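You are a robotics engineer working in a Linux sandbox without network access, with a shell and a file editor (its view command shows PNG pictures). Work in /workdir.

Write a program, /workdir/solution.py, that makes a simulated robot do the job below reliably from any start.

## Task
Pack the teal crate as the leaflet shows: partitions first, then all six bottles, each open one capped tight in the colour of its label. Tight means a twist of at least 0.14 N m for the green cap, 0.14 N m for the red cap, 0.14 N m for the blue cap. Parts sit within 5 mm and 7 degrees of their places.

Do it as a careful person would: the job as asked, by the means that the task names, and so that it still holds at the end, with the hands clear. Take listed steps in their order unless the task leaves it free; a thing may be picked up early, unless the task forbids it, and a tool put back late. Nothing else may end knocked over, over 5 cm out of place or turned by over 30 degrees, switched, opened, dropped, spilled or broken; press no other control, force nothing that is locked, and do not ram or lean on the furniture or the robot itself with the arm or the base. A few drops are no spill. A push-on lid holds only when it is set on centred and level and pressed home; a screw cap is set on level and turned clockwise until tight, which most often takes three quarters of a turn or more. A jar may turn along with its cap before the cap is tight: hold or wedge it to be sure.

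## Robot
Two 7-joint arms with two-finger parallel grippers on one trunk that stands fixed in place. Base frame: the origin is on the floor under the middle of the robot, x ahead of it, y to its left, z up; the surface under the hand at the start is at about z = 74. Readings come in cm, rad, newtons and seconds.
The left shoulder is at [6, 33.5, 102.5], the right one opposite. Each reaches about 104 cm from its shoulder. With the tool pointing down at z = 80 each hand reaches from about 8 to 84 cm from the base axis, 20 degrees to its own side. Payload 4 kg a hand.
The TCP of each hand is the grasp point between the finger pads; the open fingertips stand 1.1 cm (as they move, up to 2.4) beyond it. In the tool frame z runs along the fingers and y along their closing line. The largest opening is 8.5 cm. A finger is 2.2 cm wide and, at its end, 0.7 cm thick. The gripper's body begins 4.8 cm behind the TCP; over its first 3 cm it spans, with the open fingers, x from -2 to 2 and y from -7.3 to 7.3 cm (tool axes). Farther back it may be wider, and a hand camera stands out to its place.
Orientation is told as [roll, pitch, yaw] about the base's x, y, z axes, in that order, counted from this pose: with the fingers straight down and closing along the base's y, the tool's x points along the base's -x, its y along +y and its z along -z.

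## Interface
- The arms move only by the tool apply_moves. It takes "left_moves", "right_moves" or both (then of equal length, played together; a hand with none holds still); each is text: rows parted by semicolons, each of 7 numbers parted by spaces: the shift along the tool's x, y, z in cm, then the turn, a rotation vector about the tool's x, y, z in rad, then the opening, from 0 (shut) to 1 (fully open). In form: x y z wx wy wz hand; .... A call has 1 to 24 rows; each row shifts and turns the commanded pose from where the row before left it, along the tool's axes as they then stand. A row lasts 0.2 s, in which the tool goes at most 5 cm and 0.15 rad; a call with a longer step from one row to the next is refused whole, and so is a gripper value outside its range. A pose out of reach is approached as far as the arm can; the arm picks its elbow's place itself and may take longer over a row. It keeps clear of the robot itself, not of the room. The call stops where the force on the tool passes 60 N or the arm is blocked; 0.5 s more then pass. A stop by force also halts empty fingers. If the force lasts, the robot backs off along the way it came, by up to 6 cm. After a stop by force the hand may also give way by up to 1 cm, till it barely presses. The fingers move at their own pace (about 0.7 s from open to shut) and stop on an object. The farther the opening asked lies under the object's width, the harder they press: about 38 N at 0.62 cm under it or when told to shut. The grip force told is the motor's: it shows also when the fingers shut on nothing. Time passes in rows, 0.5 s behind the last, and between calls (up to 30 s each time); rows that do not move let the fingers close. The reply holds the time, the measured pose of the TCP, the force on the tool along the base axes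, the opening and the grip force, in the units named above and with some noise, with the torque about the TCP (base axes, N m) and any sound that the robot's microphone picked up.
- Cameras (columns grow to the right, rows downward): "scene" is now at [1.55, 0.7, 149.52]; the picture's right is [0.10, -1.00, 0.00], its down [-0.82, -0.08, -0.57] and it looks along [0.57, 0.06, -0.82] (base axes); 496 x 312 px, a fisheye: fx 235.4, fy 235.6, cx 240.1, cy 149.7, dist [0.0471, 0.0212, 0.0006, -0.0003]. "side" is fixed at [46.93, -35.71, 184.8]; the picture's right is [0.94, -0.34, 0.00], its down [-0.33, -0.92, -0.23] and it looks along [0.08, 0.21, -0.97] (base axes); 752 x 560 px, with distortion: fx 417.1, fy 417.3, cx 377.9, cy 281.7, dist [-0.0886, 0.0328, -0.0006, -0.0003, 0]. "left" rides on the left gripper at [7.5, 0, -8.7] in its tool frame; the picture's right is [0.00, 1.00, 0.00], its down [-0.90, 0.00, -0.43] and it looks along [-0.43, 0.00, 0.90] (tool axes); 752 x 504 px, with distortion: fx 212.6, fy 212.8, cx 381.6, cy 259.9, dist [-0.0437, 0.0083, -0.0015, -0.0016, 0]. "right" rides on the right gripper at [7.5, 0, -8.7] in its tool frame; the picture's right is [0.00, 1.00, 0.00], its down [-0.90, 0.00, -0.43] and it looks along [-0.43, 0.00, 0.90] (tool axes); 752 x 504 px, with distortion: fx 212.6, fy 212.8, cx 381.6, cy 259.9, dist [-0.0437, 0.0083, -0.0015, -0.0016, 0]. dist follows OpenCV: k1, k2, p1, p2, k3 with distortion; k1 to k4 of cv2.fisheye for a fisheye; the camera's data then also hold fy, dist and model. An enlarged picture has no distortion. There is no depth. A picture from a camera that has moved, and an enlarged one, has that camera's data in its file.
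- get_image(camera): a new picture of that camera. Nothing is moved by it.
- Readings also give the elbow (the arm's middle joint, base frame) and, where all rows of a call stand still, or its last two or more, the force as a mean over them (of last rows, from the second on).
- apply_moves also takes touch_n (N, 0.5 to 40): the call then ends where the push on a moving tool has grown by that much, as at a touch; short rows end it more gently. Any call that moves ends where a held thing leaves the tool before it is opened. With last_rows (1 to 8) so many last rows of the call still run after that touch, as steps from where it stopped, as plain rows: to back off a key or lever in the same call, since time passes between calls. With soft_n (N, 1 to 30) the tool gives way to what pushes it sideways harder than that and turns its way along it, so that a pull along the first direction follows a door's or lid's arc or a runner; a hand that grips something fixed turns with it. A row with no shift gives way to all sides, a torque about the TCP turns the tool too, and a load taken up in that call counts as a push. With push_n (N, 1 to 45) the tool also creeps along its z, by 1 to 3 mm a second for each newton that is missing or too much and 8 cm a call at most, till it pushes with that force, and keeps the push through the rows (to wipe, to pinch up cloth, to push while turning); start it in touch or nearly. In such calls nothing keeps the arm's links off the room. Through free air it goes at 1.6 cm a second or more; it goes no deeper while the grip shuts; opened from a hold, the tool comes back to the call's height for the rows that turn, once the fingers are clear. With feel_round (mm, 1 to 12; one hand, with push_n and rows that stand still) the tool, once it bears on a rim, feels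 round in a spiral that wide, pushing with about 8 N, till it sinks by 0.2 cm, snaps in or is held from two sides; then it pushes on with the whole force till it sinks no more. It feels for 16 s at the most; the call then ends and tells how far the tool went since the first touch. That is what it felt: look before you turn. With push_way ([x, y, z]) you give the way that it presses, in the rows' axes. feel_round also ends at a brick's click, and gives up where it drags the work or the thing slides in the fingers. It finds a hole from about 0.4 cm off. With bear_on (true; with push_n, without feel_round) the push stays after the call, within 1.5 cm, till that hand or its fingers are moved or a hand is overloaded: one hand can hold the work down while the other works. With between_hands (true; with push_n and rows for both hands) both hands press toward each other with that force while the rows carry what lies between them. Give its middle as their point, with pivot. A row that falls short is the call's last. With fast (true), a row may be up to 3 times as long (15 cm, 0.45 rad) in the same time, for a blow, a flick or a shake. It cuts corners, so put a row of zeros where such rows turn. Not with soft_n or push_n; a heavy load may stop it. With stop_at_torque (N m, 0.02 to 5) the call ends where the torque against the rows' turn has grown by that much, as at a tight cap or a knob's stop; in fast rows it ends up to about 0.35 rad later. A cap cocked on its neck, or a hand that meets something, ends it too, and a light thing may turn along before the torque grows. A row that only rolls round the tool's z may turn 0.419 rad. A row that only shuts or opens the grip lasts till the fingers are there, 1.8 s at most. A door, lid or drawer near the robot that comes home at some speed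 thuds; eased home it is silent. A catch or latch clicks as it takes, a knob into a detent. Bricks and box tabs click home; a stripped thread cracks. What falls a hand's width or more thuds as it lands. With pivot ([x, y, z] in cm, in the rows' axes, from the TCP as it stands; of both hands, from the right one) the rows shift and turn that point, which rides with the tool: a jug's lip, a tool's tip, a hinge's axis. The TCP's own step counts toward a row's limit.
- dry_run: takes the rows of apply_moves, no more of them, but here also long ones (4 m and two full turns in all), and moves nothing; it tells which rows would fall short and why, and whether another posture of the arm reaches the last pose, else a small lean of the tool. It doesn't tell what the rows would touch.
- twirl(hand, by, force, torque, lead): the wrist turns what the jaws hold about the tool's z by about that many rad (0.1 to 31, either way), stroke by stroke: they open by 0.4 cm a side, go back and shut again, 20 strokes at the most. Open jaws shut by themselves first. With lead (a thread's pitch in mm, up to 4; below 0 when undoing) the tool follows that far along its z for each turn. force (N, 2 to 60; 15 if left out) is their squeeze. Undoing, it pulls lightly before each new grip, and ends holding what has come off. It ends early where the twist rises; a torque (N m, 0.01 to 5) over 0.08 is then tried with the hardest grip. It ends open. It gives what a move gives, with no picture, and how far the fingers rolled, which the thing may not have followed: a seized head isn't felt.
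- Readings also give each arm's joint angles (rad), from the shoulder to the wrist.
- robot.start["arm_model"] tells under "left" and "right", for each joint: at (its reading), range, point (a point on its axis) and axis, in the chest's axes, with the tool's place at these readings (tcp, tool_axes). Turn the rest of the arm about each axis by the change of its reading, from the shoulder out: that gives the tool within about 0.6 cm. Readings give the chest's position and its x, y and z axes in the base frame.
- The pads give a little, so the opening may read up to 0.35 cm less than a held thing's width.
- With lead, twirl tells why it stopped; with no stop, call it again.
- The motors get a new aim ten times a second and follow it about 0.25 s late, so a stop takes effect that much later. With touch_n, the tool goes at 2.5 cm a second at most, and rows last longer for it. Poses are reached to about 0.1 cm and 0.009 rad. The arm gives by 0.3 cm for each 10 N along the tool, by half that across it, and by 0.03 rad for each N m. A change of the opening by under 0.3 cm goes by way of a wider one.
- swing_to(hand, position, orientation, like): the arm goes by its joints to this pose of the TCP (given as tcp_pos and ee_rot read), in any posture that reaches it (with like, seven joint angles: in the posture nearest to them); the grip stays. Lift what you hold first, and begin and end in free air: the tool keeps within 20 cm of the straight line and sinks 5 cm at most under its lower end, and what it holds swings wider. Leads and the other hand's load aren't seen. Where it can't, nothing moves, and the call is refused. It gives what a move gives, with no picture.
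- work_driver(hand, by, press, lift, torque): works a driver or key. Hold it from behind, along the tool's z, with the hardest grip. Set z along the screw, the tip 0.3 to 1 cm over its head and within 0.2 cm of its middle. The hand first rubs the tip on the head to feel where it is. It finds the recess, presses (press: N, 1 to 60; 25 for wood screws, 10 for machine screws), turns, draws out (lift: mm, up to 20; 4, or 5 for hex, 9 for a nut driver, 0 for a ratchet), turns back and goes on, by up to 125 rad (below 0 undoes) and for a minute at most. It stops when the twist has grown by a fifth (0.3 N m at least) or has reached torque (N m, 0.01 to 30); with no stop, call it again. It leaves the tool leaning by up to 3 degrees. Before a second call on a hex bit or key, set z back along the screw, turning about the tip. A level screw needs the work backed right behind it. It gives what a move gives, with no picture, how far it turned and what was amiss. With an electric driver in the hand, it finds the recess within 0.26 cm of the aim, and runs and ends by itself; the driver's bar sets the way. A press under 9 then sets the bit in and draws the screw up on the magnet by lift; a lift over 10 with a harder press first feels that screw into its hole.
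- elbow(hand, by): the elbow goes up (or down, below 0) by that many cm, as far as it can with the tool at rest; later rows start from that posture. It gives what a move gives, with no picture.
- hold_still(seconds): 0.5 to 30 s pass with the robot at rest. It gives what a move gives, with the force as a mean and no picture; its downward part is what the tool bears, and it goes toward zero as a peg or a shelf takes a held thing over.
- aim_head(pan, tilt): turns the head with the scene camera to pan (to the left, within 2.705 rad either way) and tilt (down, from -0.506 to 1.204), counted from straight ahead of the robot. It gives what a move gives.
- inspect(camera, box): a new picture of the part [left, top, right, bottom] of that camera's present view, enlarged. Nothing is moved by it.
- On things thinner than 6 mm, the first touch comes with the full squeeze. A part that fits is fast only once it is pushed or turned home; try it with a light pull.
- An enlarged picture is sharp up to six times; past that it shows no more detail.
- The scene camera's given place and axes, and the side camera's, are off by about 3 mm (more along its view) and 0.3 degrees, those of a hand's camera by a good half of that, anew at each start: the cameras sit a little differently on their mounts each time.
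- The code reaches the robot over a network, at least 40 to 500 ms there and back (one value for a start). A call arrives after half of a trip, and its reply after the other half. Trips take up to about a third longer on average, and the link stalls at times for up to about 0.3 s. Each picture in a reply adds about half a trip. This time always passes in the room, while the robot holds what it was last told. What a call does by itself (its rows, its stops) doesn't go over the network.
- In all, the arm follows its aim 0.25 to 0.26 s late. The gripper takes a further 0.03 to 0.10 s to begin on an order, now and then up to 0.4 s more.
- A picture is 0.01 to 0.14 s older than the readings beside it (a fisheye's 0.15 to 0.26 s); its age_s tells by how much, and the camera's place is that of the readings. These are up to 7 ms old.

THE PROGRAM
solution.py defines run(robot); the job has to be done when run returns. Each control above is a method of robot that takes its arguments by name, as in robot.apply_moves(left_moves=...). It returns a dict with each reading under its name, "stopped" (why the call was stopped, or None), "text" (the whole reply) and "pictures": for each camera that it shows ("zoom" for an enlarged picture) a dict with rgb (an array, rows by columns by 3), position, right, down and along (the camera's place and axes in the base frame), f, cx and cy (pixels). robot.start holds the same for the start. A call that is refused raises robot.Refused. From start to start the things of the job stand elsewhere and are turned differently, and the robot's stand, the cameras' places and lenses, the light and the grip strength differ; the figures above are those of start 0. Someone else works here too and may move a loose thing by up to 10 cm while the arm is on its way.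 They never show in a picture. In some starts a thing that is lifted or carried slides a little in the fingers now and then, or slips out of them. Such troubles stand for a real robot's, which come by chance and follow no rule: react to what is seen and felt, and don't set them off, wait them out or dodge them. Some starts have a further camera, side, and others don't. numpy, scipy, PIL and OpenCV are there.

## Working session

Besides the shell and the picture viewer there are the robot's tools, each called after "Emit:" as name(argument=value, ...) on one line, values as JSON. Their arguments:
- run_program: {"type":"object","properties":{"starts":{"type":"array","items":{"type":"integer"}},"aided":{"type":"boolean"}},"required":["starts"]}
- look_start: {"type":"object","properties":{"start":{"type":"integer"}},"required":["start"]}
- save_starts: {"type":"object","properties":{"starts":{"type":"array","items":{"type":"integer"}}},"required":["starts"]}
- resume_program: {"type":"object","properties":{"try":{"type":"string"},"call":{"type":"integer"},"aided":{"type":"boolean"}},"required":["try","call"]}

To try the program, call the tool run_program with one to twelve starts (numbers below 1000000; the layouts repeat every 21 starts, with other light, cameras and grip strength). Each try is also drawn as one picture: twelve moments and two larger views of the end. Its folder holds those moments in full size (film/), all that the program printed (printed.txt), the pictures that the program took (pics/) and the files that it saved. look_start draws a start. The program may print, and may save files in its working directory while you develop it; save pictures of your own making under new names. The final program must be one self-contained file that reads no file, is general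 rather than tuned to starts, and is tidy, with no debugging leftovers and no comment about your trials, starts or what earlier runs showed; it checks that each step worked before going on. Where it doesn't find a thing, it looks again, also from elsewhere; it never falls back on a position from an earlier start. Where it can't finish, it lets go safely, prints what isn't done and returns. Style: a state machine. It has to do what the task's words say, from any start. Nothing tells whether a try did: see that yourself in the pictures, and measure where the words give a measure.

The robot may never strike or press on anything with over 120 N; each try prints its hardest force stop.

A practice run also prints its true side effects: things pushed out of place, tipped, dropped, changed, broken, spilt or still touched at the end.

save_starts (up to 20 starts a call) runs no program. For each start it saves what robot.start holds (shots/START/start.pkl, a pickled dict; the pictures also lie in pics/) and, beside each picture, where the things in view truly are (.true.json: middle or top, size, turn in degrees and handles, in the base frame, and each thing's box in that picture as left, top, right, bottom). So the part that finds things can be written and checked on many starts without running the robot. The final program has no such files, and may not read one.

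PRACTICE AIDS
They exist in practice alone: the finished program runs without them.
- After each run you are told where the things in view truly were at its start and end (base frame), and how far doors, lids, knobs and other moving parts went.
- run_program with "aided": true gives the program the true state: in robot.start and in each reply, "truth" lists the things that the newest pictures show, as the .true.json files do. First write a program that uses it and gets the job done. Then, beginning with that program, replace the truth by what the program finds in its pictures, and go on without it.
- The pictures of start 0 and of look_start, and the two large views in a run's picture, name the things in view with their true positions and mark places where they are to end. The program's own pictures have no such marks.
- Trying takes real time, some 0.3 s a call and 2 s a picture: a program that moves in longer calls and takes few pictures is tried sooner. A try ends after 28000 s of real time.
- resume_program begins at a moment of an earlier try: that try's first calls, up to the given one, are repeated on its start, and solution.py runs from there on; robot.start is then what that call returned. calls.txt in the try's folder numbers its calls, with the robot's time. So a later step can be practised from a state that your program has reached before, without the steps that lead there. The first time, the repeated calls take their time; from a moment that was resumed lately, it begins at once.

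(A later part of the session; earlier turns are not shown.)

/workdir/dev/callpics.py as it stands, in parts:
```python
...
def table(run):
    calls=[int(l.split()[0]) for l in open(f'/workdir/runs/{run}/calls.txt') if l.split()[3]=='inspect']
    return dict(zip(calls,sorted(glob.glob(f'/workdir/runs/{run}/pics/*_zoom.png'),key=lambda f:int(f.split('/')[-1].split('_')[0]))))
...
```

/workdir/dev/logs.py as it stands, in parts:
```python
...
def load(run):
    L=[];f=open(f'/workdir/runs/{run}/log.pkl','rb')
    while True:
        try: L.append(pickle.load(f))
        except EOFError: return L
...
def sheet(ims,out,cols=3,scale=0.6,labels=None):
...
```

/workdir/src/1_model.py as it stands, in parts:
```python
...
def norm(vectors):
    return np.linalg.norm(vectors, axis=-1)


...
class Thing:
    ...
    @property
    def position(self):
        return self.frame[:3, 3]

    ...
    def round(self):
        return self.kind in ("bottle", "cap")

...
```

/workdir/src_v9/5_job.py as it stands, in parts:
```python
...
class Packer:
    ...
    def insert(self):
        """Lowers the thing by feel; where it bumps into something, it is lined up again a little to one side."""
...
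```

View /workdir/runs/032_start252/film.png

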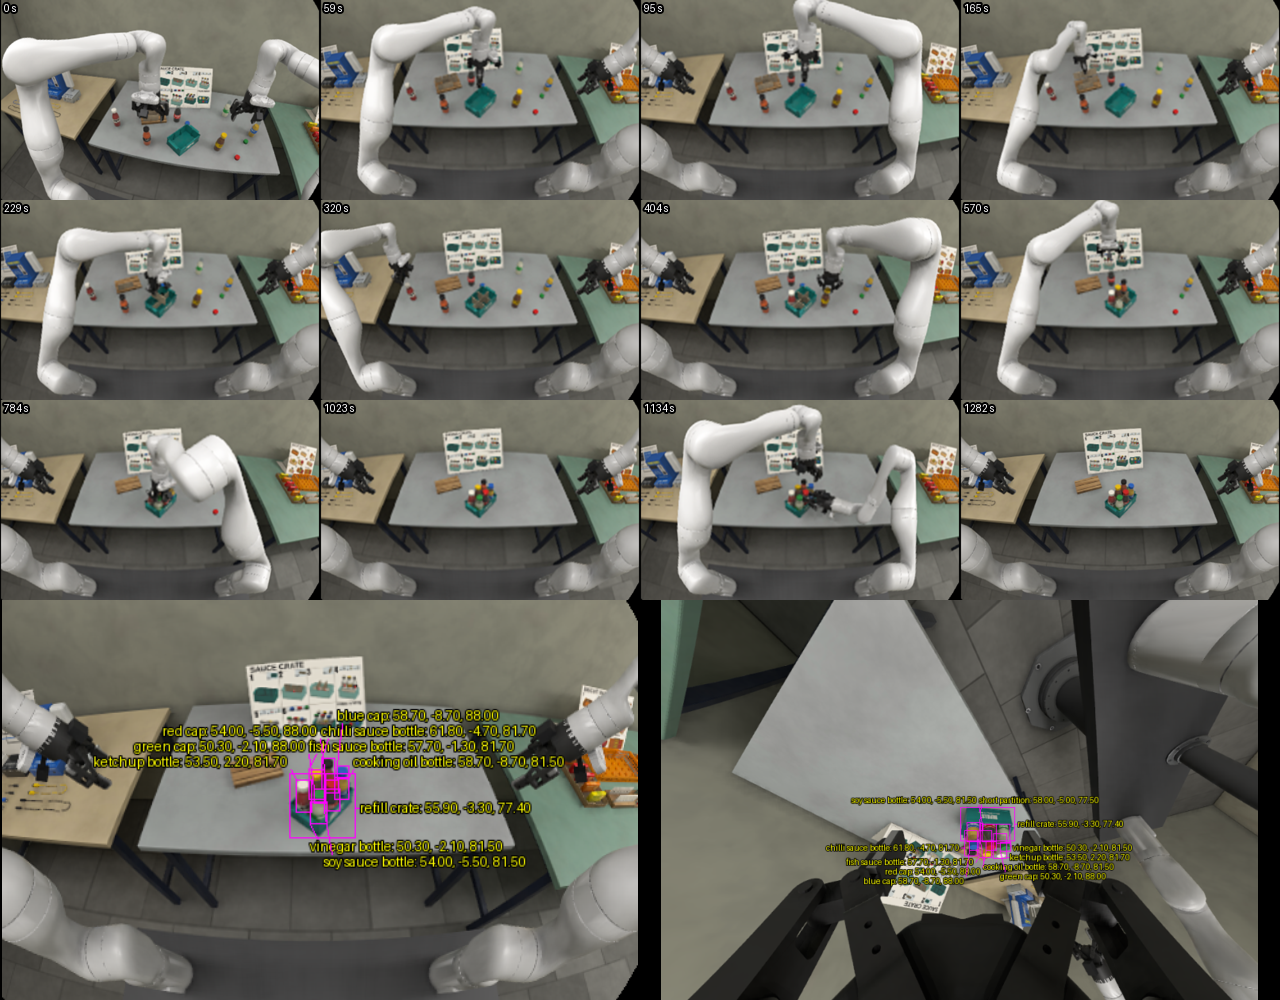

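```bash
cd /workdir; ls runs/032_start252/pics | wc -l; ls runs/032_start252/pics | head -40; head -40 runs/032_start252/calls.txt | cut -c1-150; ls tmp | grep -i leaf; ls pics | head -30; cat dev/callpics.py
```

```text
488
000_left.json
000_left.png
000_right.json
000_right.png
000_scene.json
000_scene.png
000_side.json
000_side.png
002_scene.json
002_scene.png
007_zoom.json
007_zoom.png
008_zoom.json
008_zoom.png
009_zoom.json
009_zoom.png
010_zoom.json
010_zoom.png
014_zoom.json
014_zoom.png
015_zoom.json
015_zoom.png
019_zoom.json
019_zoom.png
023_zoom.json
023_zoom.png
027_zoom.json
027_zoom.png
031_zoom.json
031_zoom.png
032_zoom.json
032_zoom.png
036_zoom.json
036_zoom.png
040_zoom.json
040_zoom.png
044_zoom.json
044_zoom.png
048_zoom.json
048_zoom.png
1 1.3 s aim_head
2 1.5 s get_image
3 13.5 s swing_to
4 25.5 s swing_to
5 25.6 s inspect
6 25.8 s inspect
7 26.0 s inspect
8 26.3 s inspect
9 44.4 s swing_to
10 45.7 s apply_moves
11 45.9 s inspect
12 46.5 s inspect
13 47.9 s apply_moves
14 52.6 s swing_to
15 52.8 s inspect
16 58.7 s swing_to
17 60.0 s apply_moves
18 60.1 s inspect
19 61.4 s apply_moves
20 66.3 s swing_to
21 66.5 s inspect
22 77.8 s swing_to
23 81.3 s swing_to
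24 81.4 s inspect
25 82.0 s inspect
26 86.9 s swing_to
27 88.1 s apply_moves
28 88.2 s inspect
29 89.6 s apply_moves
30 95.4 s swing_to
31 95.6 s inspect
32 100.4 s swing_to
33 101.6 s apply_moves
34 101.8 s inspect
35 103.3 s apply_moves
36 114.3 s swing_to
37 114.4 s inspect
38 114.8 s inspect
39 115.1 s inspect
40 115.3 s inspect
hands.png
leaf0.png
m.png
m2.png
m3.png
r0.png
r1.png
r2.png
r3.png
r4.png
r5.png
r6.png
scenes.png
"""callpics.py run out cols scale call... : sheet of the zoom pictures of these calls"""
import sys,glob,cv2
sys.path.insert(0,'/workdir/dev');import logs
def table(run):
    calls=[int(l.split()[0]) for l in open(f'/workdir/runs/{run}/calls.txt') if l.split()[3]=='inspect']
    return dict(zip(calls,sorted(glob.glob(f'/workdir/runs/{run}/pics/*_zoom.png'),key=lambda f:int(f.split('/')[-1].split('_')[0]))))
if __name__=='__main__':
    T=table(sys.argv[1]);c=[int(a) for a in sys.argv[5:]]
    logs.sheet([cv2.imread(T[k])[...,::-1] for k in c],sys.argv[2],int(sys.argv[3]),float(sys.argv[4]),[str(k) for k in c])
```

```bash
cd /workdir; python dev/callpics.py 032_start252 tmp/cr.png 4 0.5 12 15 18 21 25 28 31 34
```

```text
(no output)
```

View /workdir/tmp/cr.png

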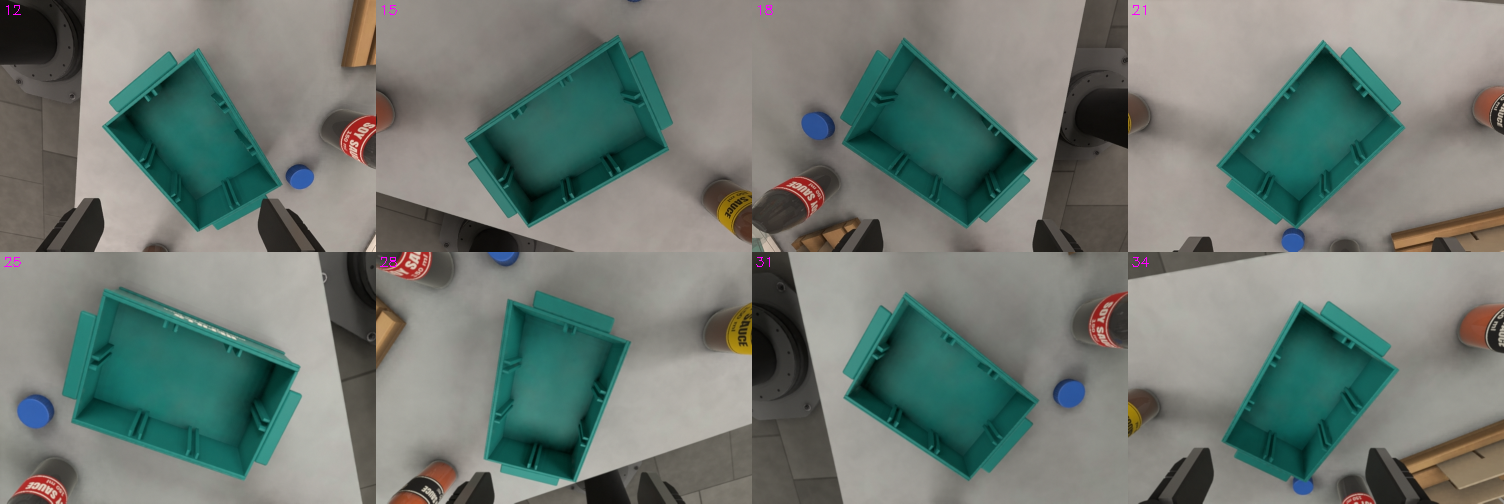

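View /workdir/pics/leaf0.png

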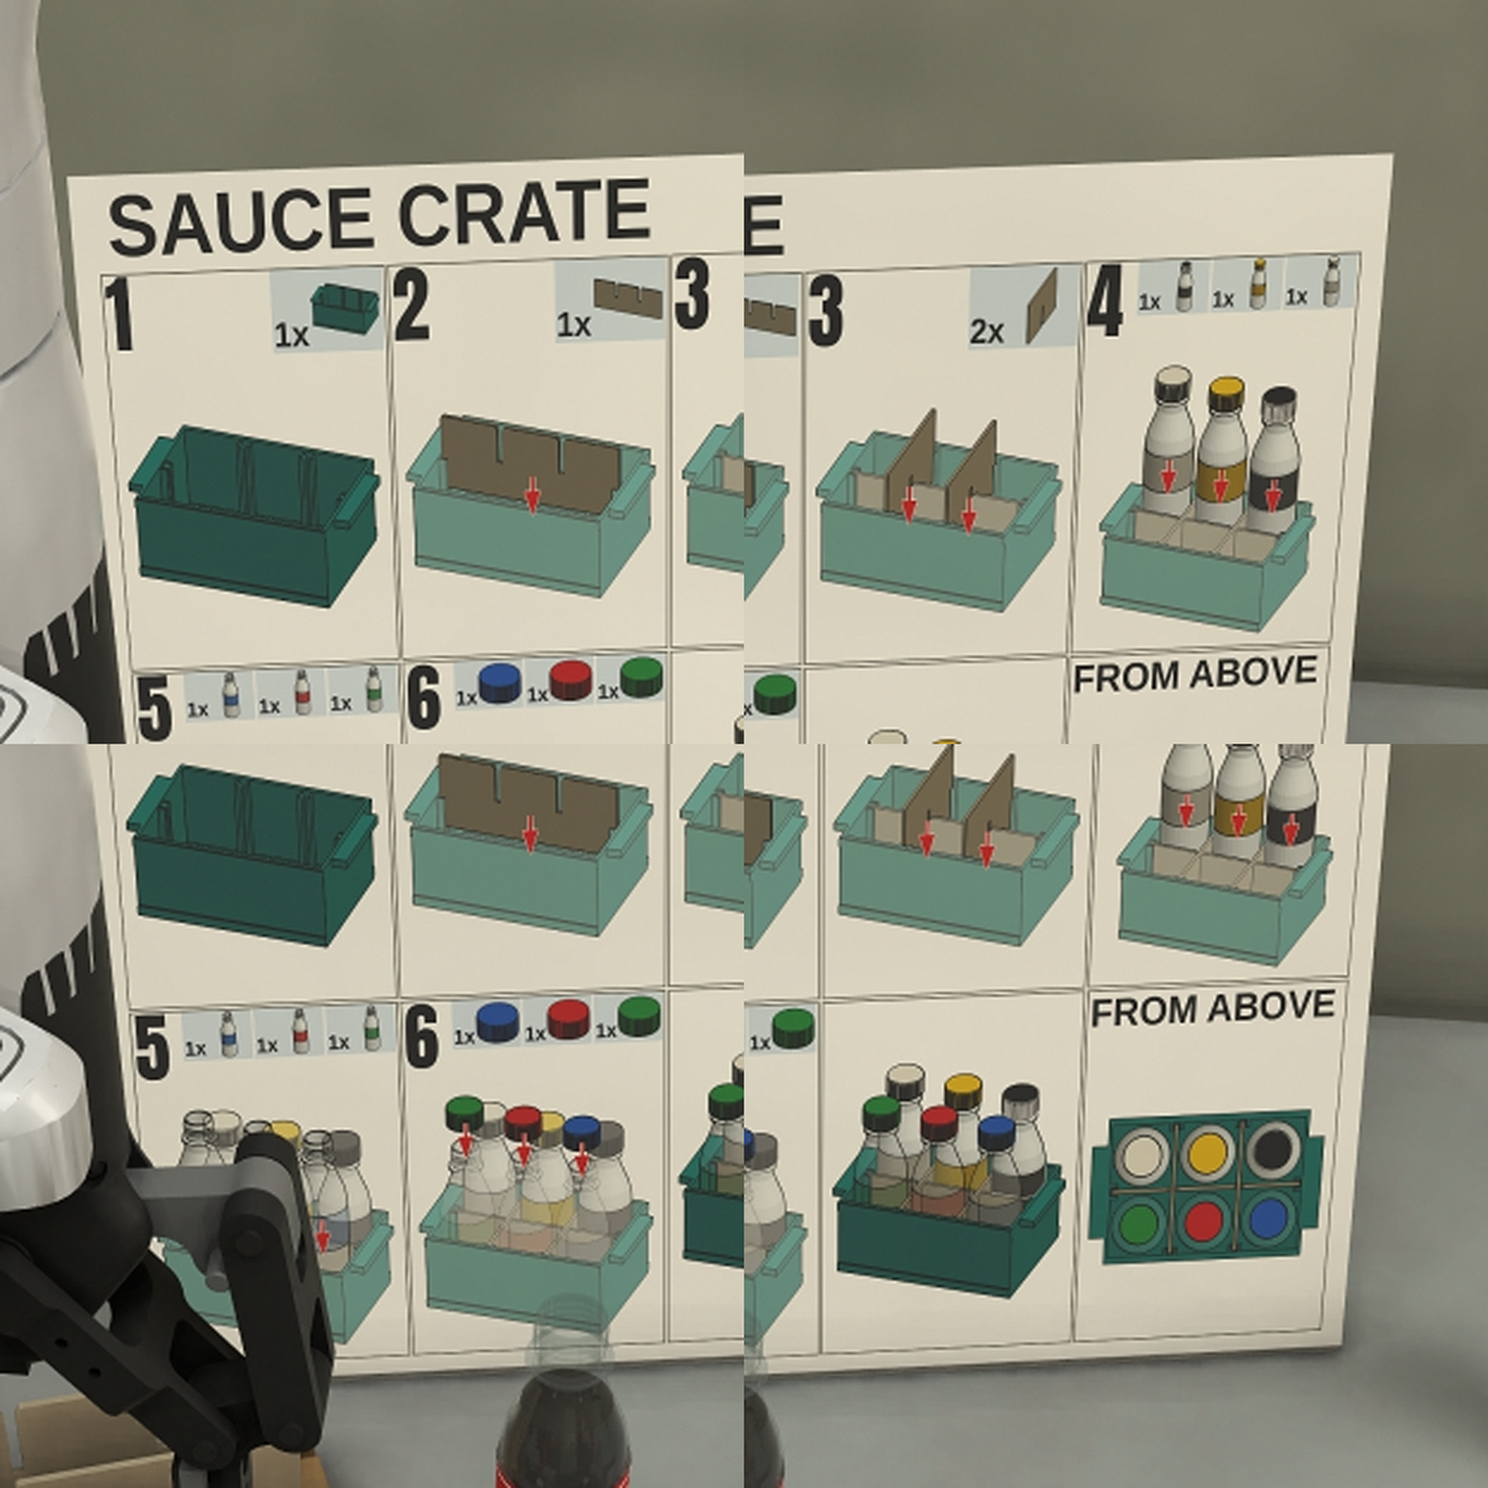

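```bash
cd /workdir; python - <<'E'
import sys,cv2
sys.path.insert(0,'dev'); import callpics, logs
ims=[];lab=[]
for r in ('032_start256','032_start261','032_start260','032_start262'):
    T=callpics.table(r); ks=sorted(T)
    # the head's close-up of the crate after calibration
    import json
    for k in ks:
        j=json.load(open(T[k].replace('.png','.json')))
        if j['position'][2]>140 and k>20:
            ims.append(cv2.imread(T[k])[...,::-1]);lab.append(r[-3:]);break
logs.sheet(ims,'tmp/cr2.png',4,0.5,lab)
E
```

```text
(no output)
```

View /workdir/tmp/cr2.png

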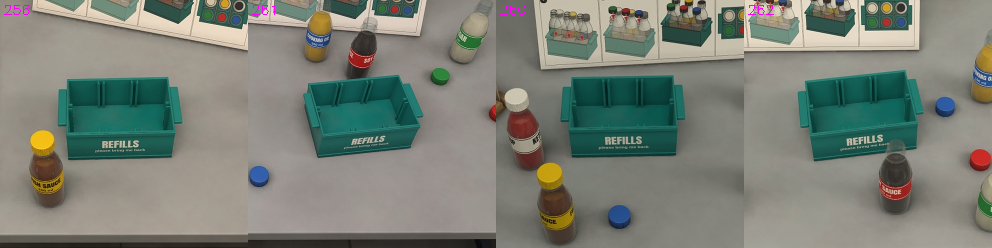

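```bash
cd /workdir; cat > dev/tol.py <<'E'
"""tol.py file: rows 'start cx cy yaw | long x y yaw | short x y yaw x2 | six bottles x y'"""
import sys,numpy as np
seats=np.array([(-5.4,2.7),(0,2.7),(5.4,2.7),(-5.4,-2.7),(0,-2.7),(5.4,-2.7)])
for l in open(sys.argv[1]):
    v=[float(a) for a in l.replace('|',' ').split()]
    c=np.array(v[1:3]);yaw=v[3];P=np.array(v[4:13]).reshape(3,3);B=np.array(v[13:]).reshape(6,2)
    def loc(p,a):
        a=np.radians(a);return (p-c)@np.array([[np.cos(a),-np.sin(a)],[np.sin(a),np.cos(a)]])
    a=min((yaw,yaw+180),key=lambda a:np.abs(loc(B,a)-seats).sum())
    eb=np.linalg.norm(loc(B,a)-seats,axis=1)
    lp=loc(P[:,:2],a);ep=np.hypot(np.abs(lp[:,0])-(0,2.7,2.7),lp[:,1]);ea=np.abs((P[:,2]-yaw+45)%90-45)
    print(int(v[0]),'plates mm',(10*ep).round(1),'deg',ea,'bottles mm',(10*eb).round(1))
E
cat > tmp/e032.txt <<'E'
252 55.9 -3.3 140 | 56.0 -3.2 -40 58.0 -5.0 -130 53.9 -1.6 -130 | 53.5 2.2 57.7 -1.3 61.8 -4.7 50.3 -2.1 54.0 -5.5 58.7 -8.7
253 55.7 3.5 -173 | 55.7 3.5 7 58.3 3.9 -83 53.1 3.2 -83 | 61.1 1.4 56.0 0.9 50.7 0.2 60.8 6.6 55.2 6.4 50.3 5.8
254 67.7 -2.0 170 | 67.7 -1.9 170 65.1 -1.5 -100 70.4 -2.3 -100 | 62.8 1.7 68.5 0.8 73.3 -0.2 62.2 -3.5 67.0 -4.7 72.3 -5.7
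255 67.6 -11.6 -169 | 67.6 -11.6 11 70.3 -11.1 -79 65.0 -12.2 -79 | 73.2 -13.1 68.2 -14.3 62.7 -15.2 72.4 -8.1 67.4 -9.2 62.0 -10.2
256 59.9 -2.6 91 | 59.9 -2.6 -89 59.8 0.2 1 60.0 -5.3 2 | 62.6 2.7 62.6 -2.6 62.7 -7.8 57.3 2.8 57.2 -2.7 57.2 -8.3
257 60.5 1.8 32 | 60.5 1.8 -148 58.2 0.3 -58 62.9 3.2 -58 | 66.7 2.3 62.0 -0.4 57.5 -3.3 63.7 7.2 59.4 4.2 54.3 1.4
258 57.2 -8.5 18 | 57.3 -8.6 -162 59.9 -7.7 -72 54.6 -9.4 -72 | 63.0 -9.6 58.0 -11.0 53.0 -12.7 61.7 -4.6 56.6 -6.0 51.3 -7.4
259 55.4 3.0 -167 | 55.4 3.0 -167 58.1 3.6 -77 52.7 2.3 -77 | 61.2 1.6 56.0 0.6 50.9 -0.9 60.1 6.6 54.7 5.5 49.5 4.7
260 69.4 3.5 91 | 69.4 3.5 -89 69.5 0.9 -179 69.4 6.2 -179 | 72.2 9.0 72.2 3.3 72.1 -1.9 66.5 9.0 66.5 3.3 66.8 -2.0
261 56.1 -21.9 -84 | 56.2 -21.9 -84 55.9 -19.3 -174 56.5 -24.6 -173 | 58.4 -16.2 58.9 -21.6 59.6 -27.0 53.2 -17.1 53.4 -22.4 54.4 -27.7
262 63.5 4.1 98 | 63.6 4.1 -81 64.0 1.4 -171 63.2 6.8 -172 | 65.3 9.9 66.1 4.5 66.8 -0.6 60.1 9.1 60.7 3.4 61.9 -1.9
E
python dev/tol.py tmp/e032.txt
```

```text
252 plates mm [1.4 0.5 0.8] deg [0. 0. 0.] bottles mm [0.4 0.9 0.3 3.4 2.1 4.2]
253 plates mm [0.  1.1 0.8] deg [0. 0. 0.] bottles mm [3.  0.8 0.5 2.5 2.8 4. ]
254 plates mm [1.  0.7 1.7] deg [0. 0. 0.] bottles mm [1.2 3.6 2.  3.6 2.3 2.7]
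255 plates mm [0.  0.5 1. ] deg [0. 0. 0.] bottles mm [2.5 1.  1.4 1.8 4.  3.1]
256 plates mm [0.  1.1 0.5] deg [0. 0. 1.] bottles mm [1.7 0.5 1.5 2.  0.5 2.7]
257 plates mm [0.  0.7 1.1] deg [0. 0. 0.] bottles mm [2.  1.1 1.6 2.5 3.5 2.6]
258 plates mm [1.4 1.4 0.7] deg [0. 0. 0.] bottles mm [2.6 0.8 1.1 3.9 2.4 2.1]
259 plates mm [0.  0.7 1.2] deg [0. 0. 0.] bottles mm [0.7 2.3 1.6 2.5 1.6 2.9]
260 plates mm [0.  1.1 0.5] deg [0. 0. 0.] bottles mm [2.  2.7 1.1 1.8 2.5 0.5]
261 plates mm [1.  1.2 1.2] deg [0. 0. 1.] bottles mm [1.9 1.2 2.5 4.5 2.2 4.5]
262 plates mm [1.  1.3 0.8] deg [1. 1. 0.] bottles mm [1.4 0.8 3.  0.4 3.5 4.2]
```

```bash
cd /workdir; python - <<'E'
import numpy as np
seats=np.array([(-5.4,2.7),(0,2.7),(5.4,2.7),(-5.4,-2.7),(0,-2.7),(5.4,-2.7)])
for l in open('tmp/e032.txt'):
    v=[float(a) for a in l.replace('|',' ').split()]
    c=np.array(v[1:3]);yaw=v[3];B=np.array(v[13:]).reshape(6,2)
    def loc(p,a):
        a=np.radians(a);return (p-c)@np.array([[np.cos(a),-np.sin(a)],[np.sin(a),np.cos(a)]])
    a=min((yaw,yaw+180),key=lambda a:np.abs(loc(B,a)-seats).sum())
    print(int(v[0]),' '.join('(%4.1f,%4.1f)'%tuple(10*d) for d in loc(B,a)-seats))
E
cat dev/watch.py; ls -d runs/02[0-9]* runs/01[5-9]* | sed 's/_start.*//' | sort | uniq -c; cat dev/logs.py
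```

```text
252 ( 0.3,-0.3) ( 0.9,-0.1) ( 0.2, 0.2) ( 3.4, 0.2) (-0.4,-2.1) ( 2.2, 3.6)
253 ( 3.0, 0.4) ( 0.2,-0.8) (-0.4,-0.3) (-0.4, 2.4) ( 1.4,-2.4) (-3.2,-2.4)
254 (-0.7, 0.9) ( 3.0, 2.0) (-2.0, 0.5) ( 2.4, 2.7) (-2.2,-0.8) (-2.3,-1.5)
255 ( 1.9,-1.6) (-0.7, 0.6) ( 1.0,-1.0) ( 0.2, 1.8) (-2.6, 3.1) (-1.7, 2.6)
256 ( 1.5, 0.9) ( 0.5,-0.0) (-1.5, 0.1) (-0.4, 1.9) ( 0.5,-0.0) ( 2.5,-1.0)
257 (-1.2, 1.6) (-1.1,-0.4) (-1.5, 0.4) (-1.8,-1.8) (-3.4, 0.8) ( 0.7,-2.5)
258 ( 2.2, 1.4) ( 0.1,-0.8) (-1.1,-0.0) (-0.8, 3.8) (-2.0, 1.4) (-1.3,-1.7)
259 ( 0.6,-0.3) (-0.4,-2.3) (-1.4, 0.9) ( 0.1, 2.5) ( 1.2, 1.1) (-0.3,-2.8)
260 (-0.5, 2.0) ( 2.5, 1.0) ( 0.5,-0.9) (-1.5,-1.0) ( 1.5,-2.0) ( 0.5, 0.0)
261 (-0.3, 1.8) (-0.1, 1.2) ( 0.4, 2.5) ( 3.2, 3.2) ( 2.2,-0.4) ( 1.9, 4.0)
262 (-0.9,-1.1) (-0.3,-0.7) (-2.9,-0.9) (-0.2, 0.3) ( 3.0,-1.7) ( 3.2, 2.8)


# ---- dev only: logging
import pickle, time, traceback
np.set_printoptions(precision=2, suppress=True, linewidth=200)
TRUE_NAME = {"crate": "refill crate", "first short partition": "short partition", "second short partition": "short partition"}
DEV = dict(state="", seen=[], n=0, packer=None, calls=0, T0=time.time(), truth=[])
def say(*a):
    with open("log.txt", "a") as f: print(*a, file=f)
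def note(truth):
    if not truth: return
    DEV["truth"] = truth
    names = {t["name"] for t in truth}
    keep = [t for t in DEV["seen"] if t["name"] not in names or (t["name"] == "short partition" and sum(u["name"] == "short partition" for u in truth) < 2 and all(norm(np.subtract(t["centre"], u["centre"])) > 3 for u in truth if u["name"] == t["name"]))]
    for t in truth:
        old = [u for u in DEV["seen"] if u["name"] == t["name"]]
        pk = DEV["packer"]
        if old and pk and TRUE_NAME.get(pk.thing.name, pk.thing.name) != t["name"] and min(norm(np.subtract(u["centre"], t["centre"])) for u in old) > 0.7:
            say("   TRUE MOVE", t["name"], [u["centre"] for u in old], "->", t["centre"], "tilt", t["tilt"], "yaw", t["yaw"])
    DEV["seen"] = keep + list(truth)
def versus(thing, F):
    c = [t for t in DEV["seen"] if t["name"] == TRUE_NAME.get(thing.name, thing.name)]
    if not c or thing.kind == "leaflet": return ""
    mid = lambda t: carried(F, np.array([[0, 0, t["size"][2] / 2]]))[0]
    t = min(c, key=lambda t: norm(np.subtract(t["centre"], mid(t))))
    s = f"err {mid(t) - t['centre']}"
    if not thing.round: s += f" yaw {(np.degrees(pose_of(F)[5]) - t['yaw'] + 90) % 180 - 90:.1f}"
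    return s + (f" TILT {t['tilt']}" if t["tilt"] else "") + ("" if any(t is u for u in DEV["truth"]) else " (old)")
class Spy:
    def __init__(self, robot): self._r = robot; self.start = robot.start; self.Refused = robot.Refused; note(robot.start.get("truth"))
    def __getattr__(self, k):
        f = getattr(self._r, k)
        def g(**a):
            try: r = f(**a)
            except self.Refused as e:
                arm = [x for x in DEV["packer"].arms if x.name == a.get("hand", x.name)][0]
                say("   refused", k, str(e)[:40], arm.joints, np.array(a.get("like", 0)), np.array(a.get("position", 0))); raise
            DEV["calls"] += 1
            if k in ("inspect", "get_image"): note(r.get("truth"))
            if r.get("stopped"): say("   stop:", DEV["calls"], str(r["stopped"])[:150])
            snd = [l for l in r.get("text", "").splitlines() if "sound" in l.lower() or "thud" in l.lower() or "crack" in l.lower()]
            if snd: say("   sound:", snd)
            if k == "inspect": DEV["zoom"] = r["pictures"]["zoom"]
            return r
        return g
def patch(cls, name):
    def deco(g):
        f = getattr(cls, name); setattr(cls, name, lambda self, *a, **k: g(f, self, *a, **k))
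    return deco
@patch(Eyes, "picture")
def _(f, self, camera, points):
    p = f(self, camera, points); d = dict(DEV["zoom"]); d["rgb"] = cv2.imencode(".png", d["rgb"])[1]; pk = DEV["packer"]
    pickle.dump(dict(pic=d, n=DEV["n"], arm=camera, cam=p.camera, table=self.table_colours.get(camera, 170.0), tag=DEV["state"], name=pk.thing.name, solids=self.robot_solids(camera),
                     hands={a.name: (a.pose, a.width, a.load and a.load.name, a.hold) for a in pk.arms}, seen=list(DEV["seen"]), truth=DEV["truth"], time=pk.arm.readings["time_s"],
                     belief={t.name: (t.frame, t.base and t.base.name, t.capped) for t in self.things}), open("log.pkl", "ab"))
    DEV["n"] += 1
    return p
@patch(Eyes, "accept")
def _(f, self, thing, seen, least):
    r = f(self, thing, seen, least)
    say(f"   see#{DEV['n'] - 1} {thing.name}: {'ok' if r else 'NO'} {seen.score:.2f}={seen.colour:.2f}*{seen.fit.quality:.2f} n{seen.fit.points}", pose_of(seen.frame)[[0, 1, 2, 5]], f"t{np.degrees(lean_of(seen.frame)):.0f}", versus(thing, seen.frame))
    return r
@patch(Eyes, "calibrate_hand")
def _(f, self, arm, pictures, crate):
    f(self, arm, pictures, crate); c = pose_of(self.corrections[arm.name]); say("   cal", arm.name, c[:3], np.degrees(c[3:]), versus(crate, crate.frame))
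@patch(Eyes, "calibrate_head")
def _(f, self, crate):
    f(self, crate); say("   cal head", self.head_shift)
@patch(Eyes, "locate_mouth")
def _(f, self, arm, bottle):
    b = bottle.frame; r = f(self, arm, bottle); say(f"   mouth#{DEV['n'] - 1} moved", bottle.position - b[:3, 3], versus(bottle, bottle.frame)); return r
@patch(Eyes, "in_hand")
def _(f, self, arm, *a):
    h = f(self, arm, *a); hand = frame(arm.pose); pk = DEV["packer"]
    d = pose_of(h @ np.linalg.inv(arm.grasp.hold))
    say(f"   inhand#{DEV['n'] - 1} vs plan {d[:3]} {np.degrees(d[4]):.1f} w {arm.width} plan:", versus(arm.load, hand @ np.linalg.inv(arm.grasp.hold)), "seen:", versus(arm.load, hand @ np.linalg.inv(h)))
    return h
@patch(Arm, "move")
def _(f, self, *poses, **k):
    r = f(self, *poses, **k)
    if r or "push_n" in k or "touch_n" in k: say(f"   move {'stopped' if r else 'done'} off {(self.pose - poses[-1])}", "F", self.reading("ft_force"), "T", self.reading("torque"), "w", self.width)
    return r
@patch(Arm, "wait")
def _(f, self, *a):
    f(self, *a)
    if DEV["state"] == "tighten": say("   twist", self.reading("torque"), self.reading("ft_force"), self.width, self.reading("gripper_force"), round(self.pose[5], 2))
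def watch(name):
    @patch(Packer, name)
    def _(f, self):
        DEV["state"], DEV["packer"] = name, self; t0 = time.process_time()
        say(f"{self.arm.readings['time_s']:7.1f} c{DEV['calls']} {name} [{self.thing.name}] real {time.time() - DEV['T0']:.0f}")
        try: return f(self)
        except Trouble as e:
            say("   TROUBLE", e)
            if DEV.get("quit"): self.thing.failures = 99
            raise
        except Exception: say(traceback.format_exc()); print(traceback.format_exc()); self.thing.failures = 99; raise
        finally: say(f"     .. {self.arm.name} {self.arm.aim} cpu {time.process_time() - t0:.1f}")
for _n in "survey calibrate choose_side choose_part find_partitions approach grasp lift carry line_up insert screw release hold_bottle take_cap tighten let_go inspect_work recover look_in_crate finish find_fallen lift_fallen hand_over land shove".split():
    if hasattr(Packer, _n): watch(_n)
def run(robot):
    pickle.dump(dict(robot.start), open("start.pkl", "wb"))
    Packer(Spy(robot)).run()
      3 runs/015
     11 runs/017
      4 runs/018
     11 runs/019
      8 runs/020
     11 runs/021
      1 runs/022
     11 runs/023
      1 runs/024
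     11 runs/025
     11 runs/026
     12 runs/027
      1 runs/028
      1 runs/029
import pickle,cv2,numpy as np
def load(run):
    L=[];f=open(f'/workdir/runs/{run}/log.pkl','rb')
    while True:
        try: L.append(pickle.load(f))
        except EOFError: return L
def rgb(e): return cv2.imdecode(e['pic']['rgb'],cv2.IMREAD_COLOR)
def sheet(ims,out,cols=3,scale=0.6,labels=None):
    ims=[cv2.resize(i,None,fx=scale,fy=scale,interpolation=cv2.INTER_AREA) for i in ims]
    h=max(i.shape[0] for i in ims);w=max(i.shape[1] for i in ims)
    o=np.zeros((h*((len(ims)+cols-1)//cols),w*cols,3),np.uint8)
    for k,i in enumerate(ims):
        y,x=h*(k//cols),w*(k%cols);o[y:y+i.shape[0],x:x+i.shape[1]]=i
        if labels: cv2.putText(o,labels[k],(x+3,y+14),0,0.45,(255,0,255),1)
    cv2.imwrite(out,o[...,::-1])
```

```bash
cd /workdir; for r in runs/02[1-4]_* runs/026_*; do [ -f $r/log.txt ] && grep -c inspect_work $r/log.txt | sed "s|^|$r |"; done | grep -v ' 0$' | head -40; grep -A14 inspect_work $(ls -d runs/02[1-3]_*/log.txt | xargs grep -l inspect_work | tail -2) | cut -d: -f2- | cut -c1-170
```

```text
(no output)
```

```bash
cd /workdir; grep -l inspect_work runs/*/log.txt | tr '\n' ' '; echo; grep -l " let_go" runs/*/log.txt | tr '\n' ' '; ls runs/023_* | head -30
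```

```text
runs/019_start64/log.txt runs/019_start65/log.txt runs/019_start66/log.txt runs/019_start68/log.txt runs/019_start69/log.txt 
runs/019_start64/log.txt runs/019_start65/log.txt runs/019_start66/log.txt runs/019_start68/log.txt runs/019_start69/log.txt runs/023_start126:
calls.txt
film
film.png
log.pkl
log.txt
pics
printed.txt
solution.py
start.pkl

runs/023_start127:
calls.txt
film
film.png
log.pkl
log.txt
pics
printed.txt
solution.py
start.pkl

runs/023_start128:
calls.txt
film
film.png
log.pkl
log.txt
pics
printed.txt
```

```bash
cd /workdir; for s in 64 65 66 68 69; do grep -A12 inspect_work runs/019_start$s/log.txt | grep see | cut -c1-150; echo; done; awk '/hold_bottle/{f=1} f' runs/019_start64/log.txt | grep -v twist | head -40 | cut -c1-170
```

```text
   see#260 crate: ok 0.45=0.50*0.90 n128 [55.77  3.44 -3.02] err [-0.03 -0.06  0.  ] yaw 0.2
   see#261 ketchup bottle: ok 0.12=0.47*0.26 n152 [61.48  1.43 -0.  ] err [-0.02 -0.07 -0.05]
   see#262 fish sauce bottle: ok 0.17=0.41*0.41 n193 [56.19  0.72 -0.  ] err [-0.01  0.02 -0.05]
   see#263 chilli sauce bottle: ok 0.13=0.34*0.39 n199 [50.77  0.01 -0.  ] err [-0.03  0.01 -0.05]
   see#264 vinegar bottle: ok 0.17=0.40*0.42 n124 [60.84  6.7  -0.  ] err [0.04 0.   0.  ]
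   see#265 soy sauce bottle: ok 0.13=0.39*0.34 n162 [55.74  5.97 -0.  ] err [ 0.04 -0.03  0.  ]
   see#266 cooking oil bottle: ok 0.13=0.31*0.43 n196 [50.44  5.23 -0.  ] err [0.04 0.03 0.  ]
   see#267 green cap: ok 0.42=0.89*0.47 n118 [60.84  6.71 -0.  ] err [ 0.04  0.01 -0.  ]
   see#268 red cap: ok 0.53=0.89*0.60 n110 [55.73  5.97 -0.  ] err [ 0.03 -0.03  0.  ]
   see#269 blue cap: ok 0.58=0.89*0.66 n106 [50.44  5.23 -0.  ] err [0.04 0.03 0.  ]

   see#223 crate: ok 0.48=0.54*0.90 n127 [67.79 -1.98 -0.17] err [-0.01  0.02  0.  ] yaw 0.2
   see#224 ketchup bottle: ok 0.15=0.35*0.44 n215 [62.99  1.46  0.01] err [-0.01 -0.04 -0.05]
   see#225 fish sauce bottle: ok 0.18=0.40*0.44 n203 [68.22  0.69  0.  ] err [ 0.02 -0.01 -0.05]
   see#226 chilli sauce bottle: ok 0.18=0.42*0.42 n157 [73.73 -0.28  0.01] err [ 0.03  0.02 -0.05]
   see#227 vinegar bottle: ok 0.18=0.35*0.51 n203 [62.36 -4.    0.  ] err [ 0.06 -0.    0.  ]
   see#228 soy sauce bottle: ok 0.14=0.38*0.37 n173 [67.24 -4.8   0.  ] err [ 0.04 -0.    0.  ]
   see#229 cooking oil bottle: ok 0.17=0.41*0.41 n150 [72.73 -5.31  0.  ] err [ 0.03 -0.01  0.  ]
   see#230 green cap: ok 0.56=0.86*0.66 n106 [62.36 -4.   -0.  ] err [ 0.06 -0.    0.  ]
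   see#231 red cap: ok 0.54=0.89*0.61 n110 [67.24 -4.81 -0.  ] err [ 0.04 -0.01  0.  ]
   see#232 blue cap: ok 0.52=0.89*0.59 n118 [72.73 -5.31  0.  ] err [ 0.03 -0.01  0.  ]

   see#224 crate: ok 0.48=0.54*0.89 n148 [ 67.34 -11.52  -2.94] err [-0.06 -0.02  0.  ] yaw -0.4
   see#225 ketchup bottle: ok 0.09=0.43*0.21 n170 [ 73.2  -13.07  -0.  ] err [ 0.    0.03 -0.05]
   see#226 fish sauce bottle: ok 0.15=0.42*0.37 n158 [ 68.07 -14.17  -0.  ] err [-0.03  0.03 -0.05]
   see#227 chilli sauce bottle: ok 0.13=0.41*0.32 n176 [ 62.73 -15.38  -0.  ] err [ 0.03  0.02 -0.05]
   see#228 vinegar bottle: ok 0.22=0.43*0.51 n202 [72.26 -7.68 -0.  ] err [0.06 0.02 0.  ]
   see#229 soy sauce bottle: ok 0.16=0.36*0.45 n202 [67.15 -8.83 -0.  ] err [ 0.05 -0.03  0.  ]
   see#230 cooking oil bottle: ok 0.19=0.42*0.46 n198 [61.79 -9.83 -0.  ] err [-0.01 -0.03  0.  ]
   see#231 green cap: ok 0.57=0.89*0.64 n111 [72.26 -7.68 -0.  ] err [0.06 0.02 0.  ]
   see#232 red cap: ok 0.57=0.89*0.64 n104 [67.15 -8.83 -0.  ] err [ 0.05 -0.03  0.  ]
   see#233 blue cap: ok 0.58=0.89*0.65 n102 [61.79 -9.83 -0.  ] err [-0.01 -0.03  0.  ]

   see#245 crate: ok 0.44=0.49*0.90 n130 [60.74  1.79 -2.58] err [ 0.04 -0.01  0.  ] yaw 0.2
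   see#246 ketchup bottle: ok 0.09=0.39*0.22 n138 [66.8   2.52 -0.  ] err [-0.    0.02 -0.05]
   see#247 fish sauce bottle: ok 0.19=0.42*0.46 n202 [62.36 -0.38 -0.01] err [-0.04  0.02 -0.05]
   see#248 chilli sauce bottle: ok 0.20=0.40*0.49 n189 [57.59 -3.33 -0.  ] err [-0.01  0.07 -0.05]
   see#249 vinegar bottle: ok 0.18=0.37*0.48 n119 [63.92  7.29 -0.01] err [ 0.02 -0.01  0.  ]
   see#250 soy sauce bottle: ok 0.15=0.38*0.39 n175 [59.68  4.01 -0.01] err [-0.02  0.01  0.  ]
   see#251 cooking oil bottle: ok 0.20=0.41*0.49 n196 [55.03  1.38 -0.  ] err [0.03 0.08 0.  ]
   see#252 green cap: ok 0.44=0.89*0.50 n118 [63.91  7.29 -0.  ] err [ 0.01 -0.01  0.  ]
   see#253 red cap: ok 0.61=0.89*0.69 n110 [59.69  4.02 -0.01] err [-0.01  0.02  0.  ]
   see#254 blue cap: ok 0.64=0.89*0.72 n102 [55.02  1.39 -0.  ] err [0.02 0.09 0.  ]

   see#224 crate: ok 0.47=0.51*0.91 n143 [57.42 -8.46 -2.84] err [0.02 0.04 0.  ] yaw 0.0
   see#225 ketchup bottle: ok 0.08=0.37*0.21 n165 [63.37 -9.62 -0.  ] err [ 0.07 -0.02 -0.05]
   see#226 fish sauce bottle: ok 0.15=0.42*0.36 n160 [ 58.33 -11.03  -0.  ] err [ 0.03 -0.03 -0.05]
   see#227 chilli sauce bottle: ok 0.14=0.41*0.33 n185 [ 53.14 -12.59  -0.01] err [ 0.04  0.01 -0.05]
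   see#228 vinegar bottle: ok 0.23=0.44*0.52 n194 [61.94 -4.39 -0.  ] err [0.04 0.01 0.  ]
   see#229 soy sauce bottle: ok 0.20=0.40*0.50 n200 [56.89 -5.78 -0.  ] err [0.09 0.02 0.  ]
   see#230 cooking oil bottle: ok 0.21=0.42*0.50 n198 [51.51 -7.26 -0.  ] err [0.01 0.04 0.  ]
   see#231 green cap: ok 0.57=0.89*0.65 n110 [61.94 -4.39 -0.  ] err [0.04 0.01 0.  ]
   see#232 red cap: ok 0.66=0.89*0.74 n104 [56.89 -5.78 -0.  ] err [0.09 0.02 0.  ]
   see#233 blue cap: ok 0.67=0.89*0.75 n102 [51.51 -7.26 -0.  ] err [0.01 0.04 0.  ]

 1173.3 c578 hold_bottle [green cap] real 1975
   see#207 green cap: ok 0.28=0.72*0.39 n191 [60.74  6.64 -0.  ] err [ 0.04 -0.06  0.  ]
   move done off [-0.03 -0.17 -0.02 -0.04  0.    0.04] F [-0.1  0.   0.4] T [0. 0. 0.] w 4.54
     .. left [60.87  8.42 85.89  0.   -1.43  4.64] cpu 2.3
 1213.4 c600 take_cap [green cap] real 2021
   see#208 green cap: ok 0.50=0.80*0.63 n82 [60.76  6.65 -0.  ] err [-0.04 -0.05  0.  ]
   move done off [ 0.01 -0.03 -0.06  0.    0.   -0.  ] F [0.  0.6 0. ] T [-0.02  0.01  0.02] w 4.2
     .. right [60.55  6.59 90.19  0.    0.14  3.4 ] cpu 0.2
 1226.0 c606 tighten [green cap] real 2046
   TROUBLE it does not get tight
     .. right [60.55  6.59 90.19  0.    0.14  3.4 ] cpu 1.2
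 1665.9 c944 recover [green cap] real 2978
   see#212 leaflet: NO 0.15=0.53*0.28 n137 [ 91.87 -34.8   -0.99] 
   see#212 crate: ok 0.37=0.49*0.75 n177 [55.77  3.49 -3.01] err [ 0.07 -0.01  0.  ] yaw 0.6
   see#212 partition holder: ok 0.78=0.93*0.84 n108 [65.54 28.25 -1.38] err [0.14 0.05 0.  ] yaw -0.9
     .. right [60.49  6.56 98.    0.    0.14  3.4 ] cpu 5.9
 1679.7 c955 look_in_crate [green cap] real 3007
   see#213 crate: ok 0.47=0.53*0.88 n146 [55.74  3.45 -3.01] err [ 0.04 -0.05  0.  ] yaw 0.3
   see#214 green cap: ok 0.37=0.89*0.42 n154 [60.79  6.71  0.  ] err [-0.01  0.01  0.  ]
     .. left [ 54.06   4.52 100.     0.     0.     1.66] cpu 0.3
 1698.3 c960 choose_part [green cap] real 3023
     .. left [ 54.06   4.52 100.     0.     0.     1.66] cpu 0.0
 1698.3 c960 hold_bottle [green cap] real 3023
   see#217 green cap: ok 0.29=0.81*0.36 n193 [60.8  6.7  0. ] err [ 0. -0.  0.]
   move done off [-0.06  0.02  0.07 -0.   -0.    0.01] F [ 0.2  1.  -0.3] T [0.02 0.   0.01] w 4.52
     .. left [60.93  8.43 86.11 -0.   -1.31  4.64] cpu 1.7
 1722.5 c971 take_cap [green cap] real 3048
   see#218 green cap: ok 0.43=0.80*0.54 n86 [60.86  6.62  0.  ] err [ 0.06 -0.08  0.  ]
   move done off [ 0.06  0.05 -0.02 -0.   -0.   -0.  ] F [-0.1  0.6 -0.4] T [0. 0. 0.] w 4.14
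     .. right [60.92  6.41 90.19 -0.    0.14  4.97] cpu 0.2
 1742.0 c979 tighten [green cap] real 3085
     .. right [60.81  6.41 90.19  0.    0.14  4.47] cpu 0.4
 1904.4 c1103 let_go [green cap] real 3389
   see#219 green cap: ok 0.56=0.89*0.63 n83 [60.82  6.65  0.  ] err [ 0.02 -0.05  0.  ]
     .. right [ 40.  -44.  110.    0.   -0.4   1. ] cpu 0.2
 1921.9 c1110 choose_part [green cap] real 3418
     .. right [ 40.  -44.  110.    0.   -0.4   1. ] cpu 0.0
 1921.9 c1110 hold_bottle [red cap] real 3418
   see#222 red cap: ok 0.43=0.89*0.49 n194 [55.74  5.88  0.  ] err [ 0.04 -0.02  0.  ]
   move done off [-0.02 -0.15 -0.09  0.    0.   -0.  ] F [-0.3 -0.9  0.7] T [-0.03  0.01 -0.01] w 4.38
```

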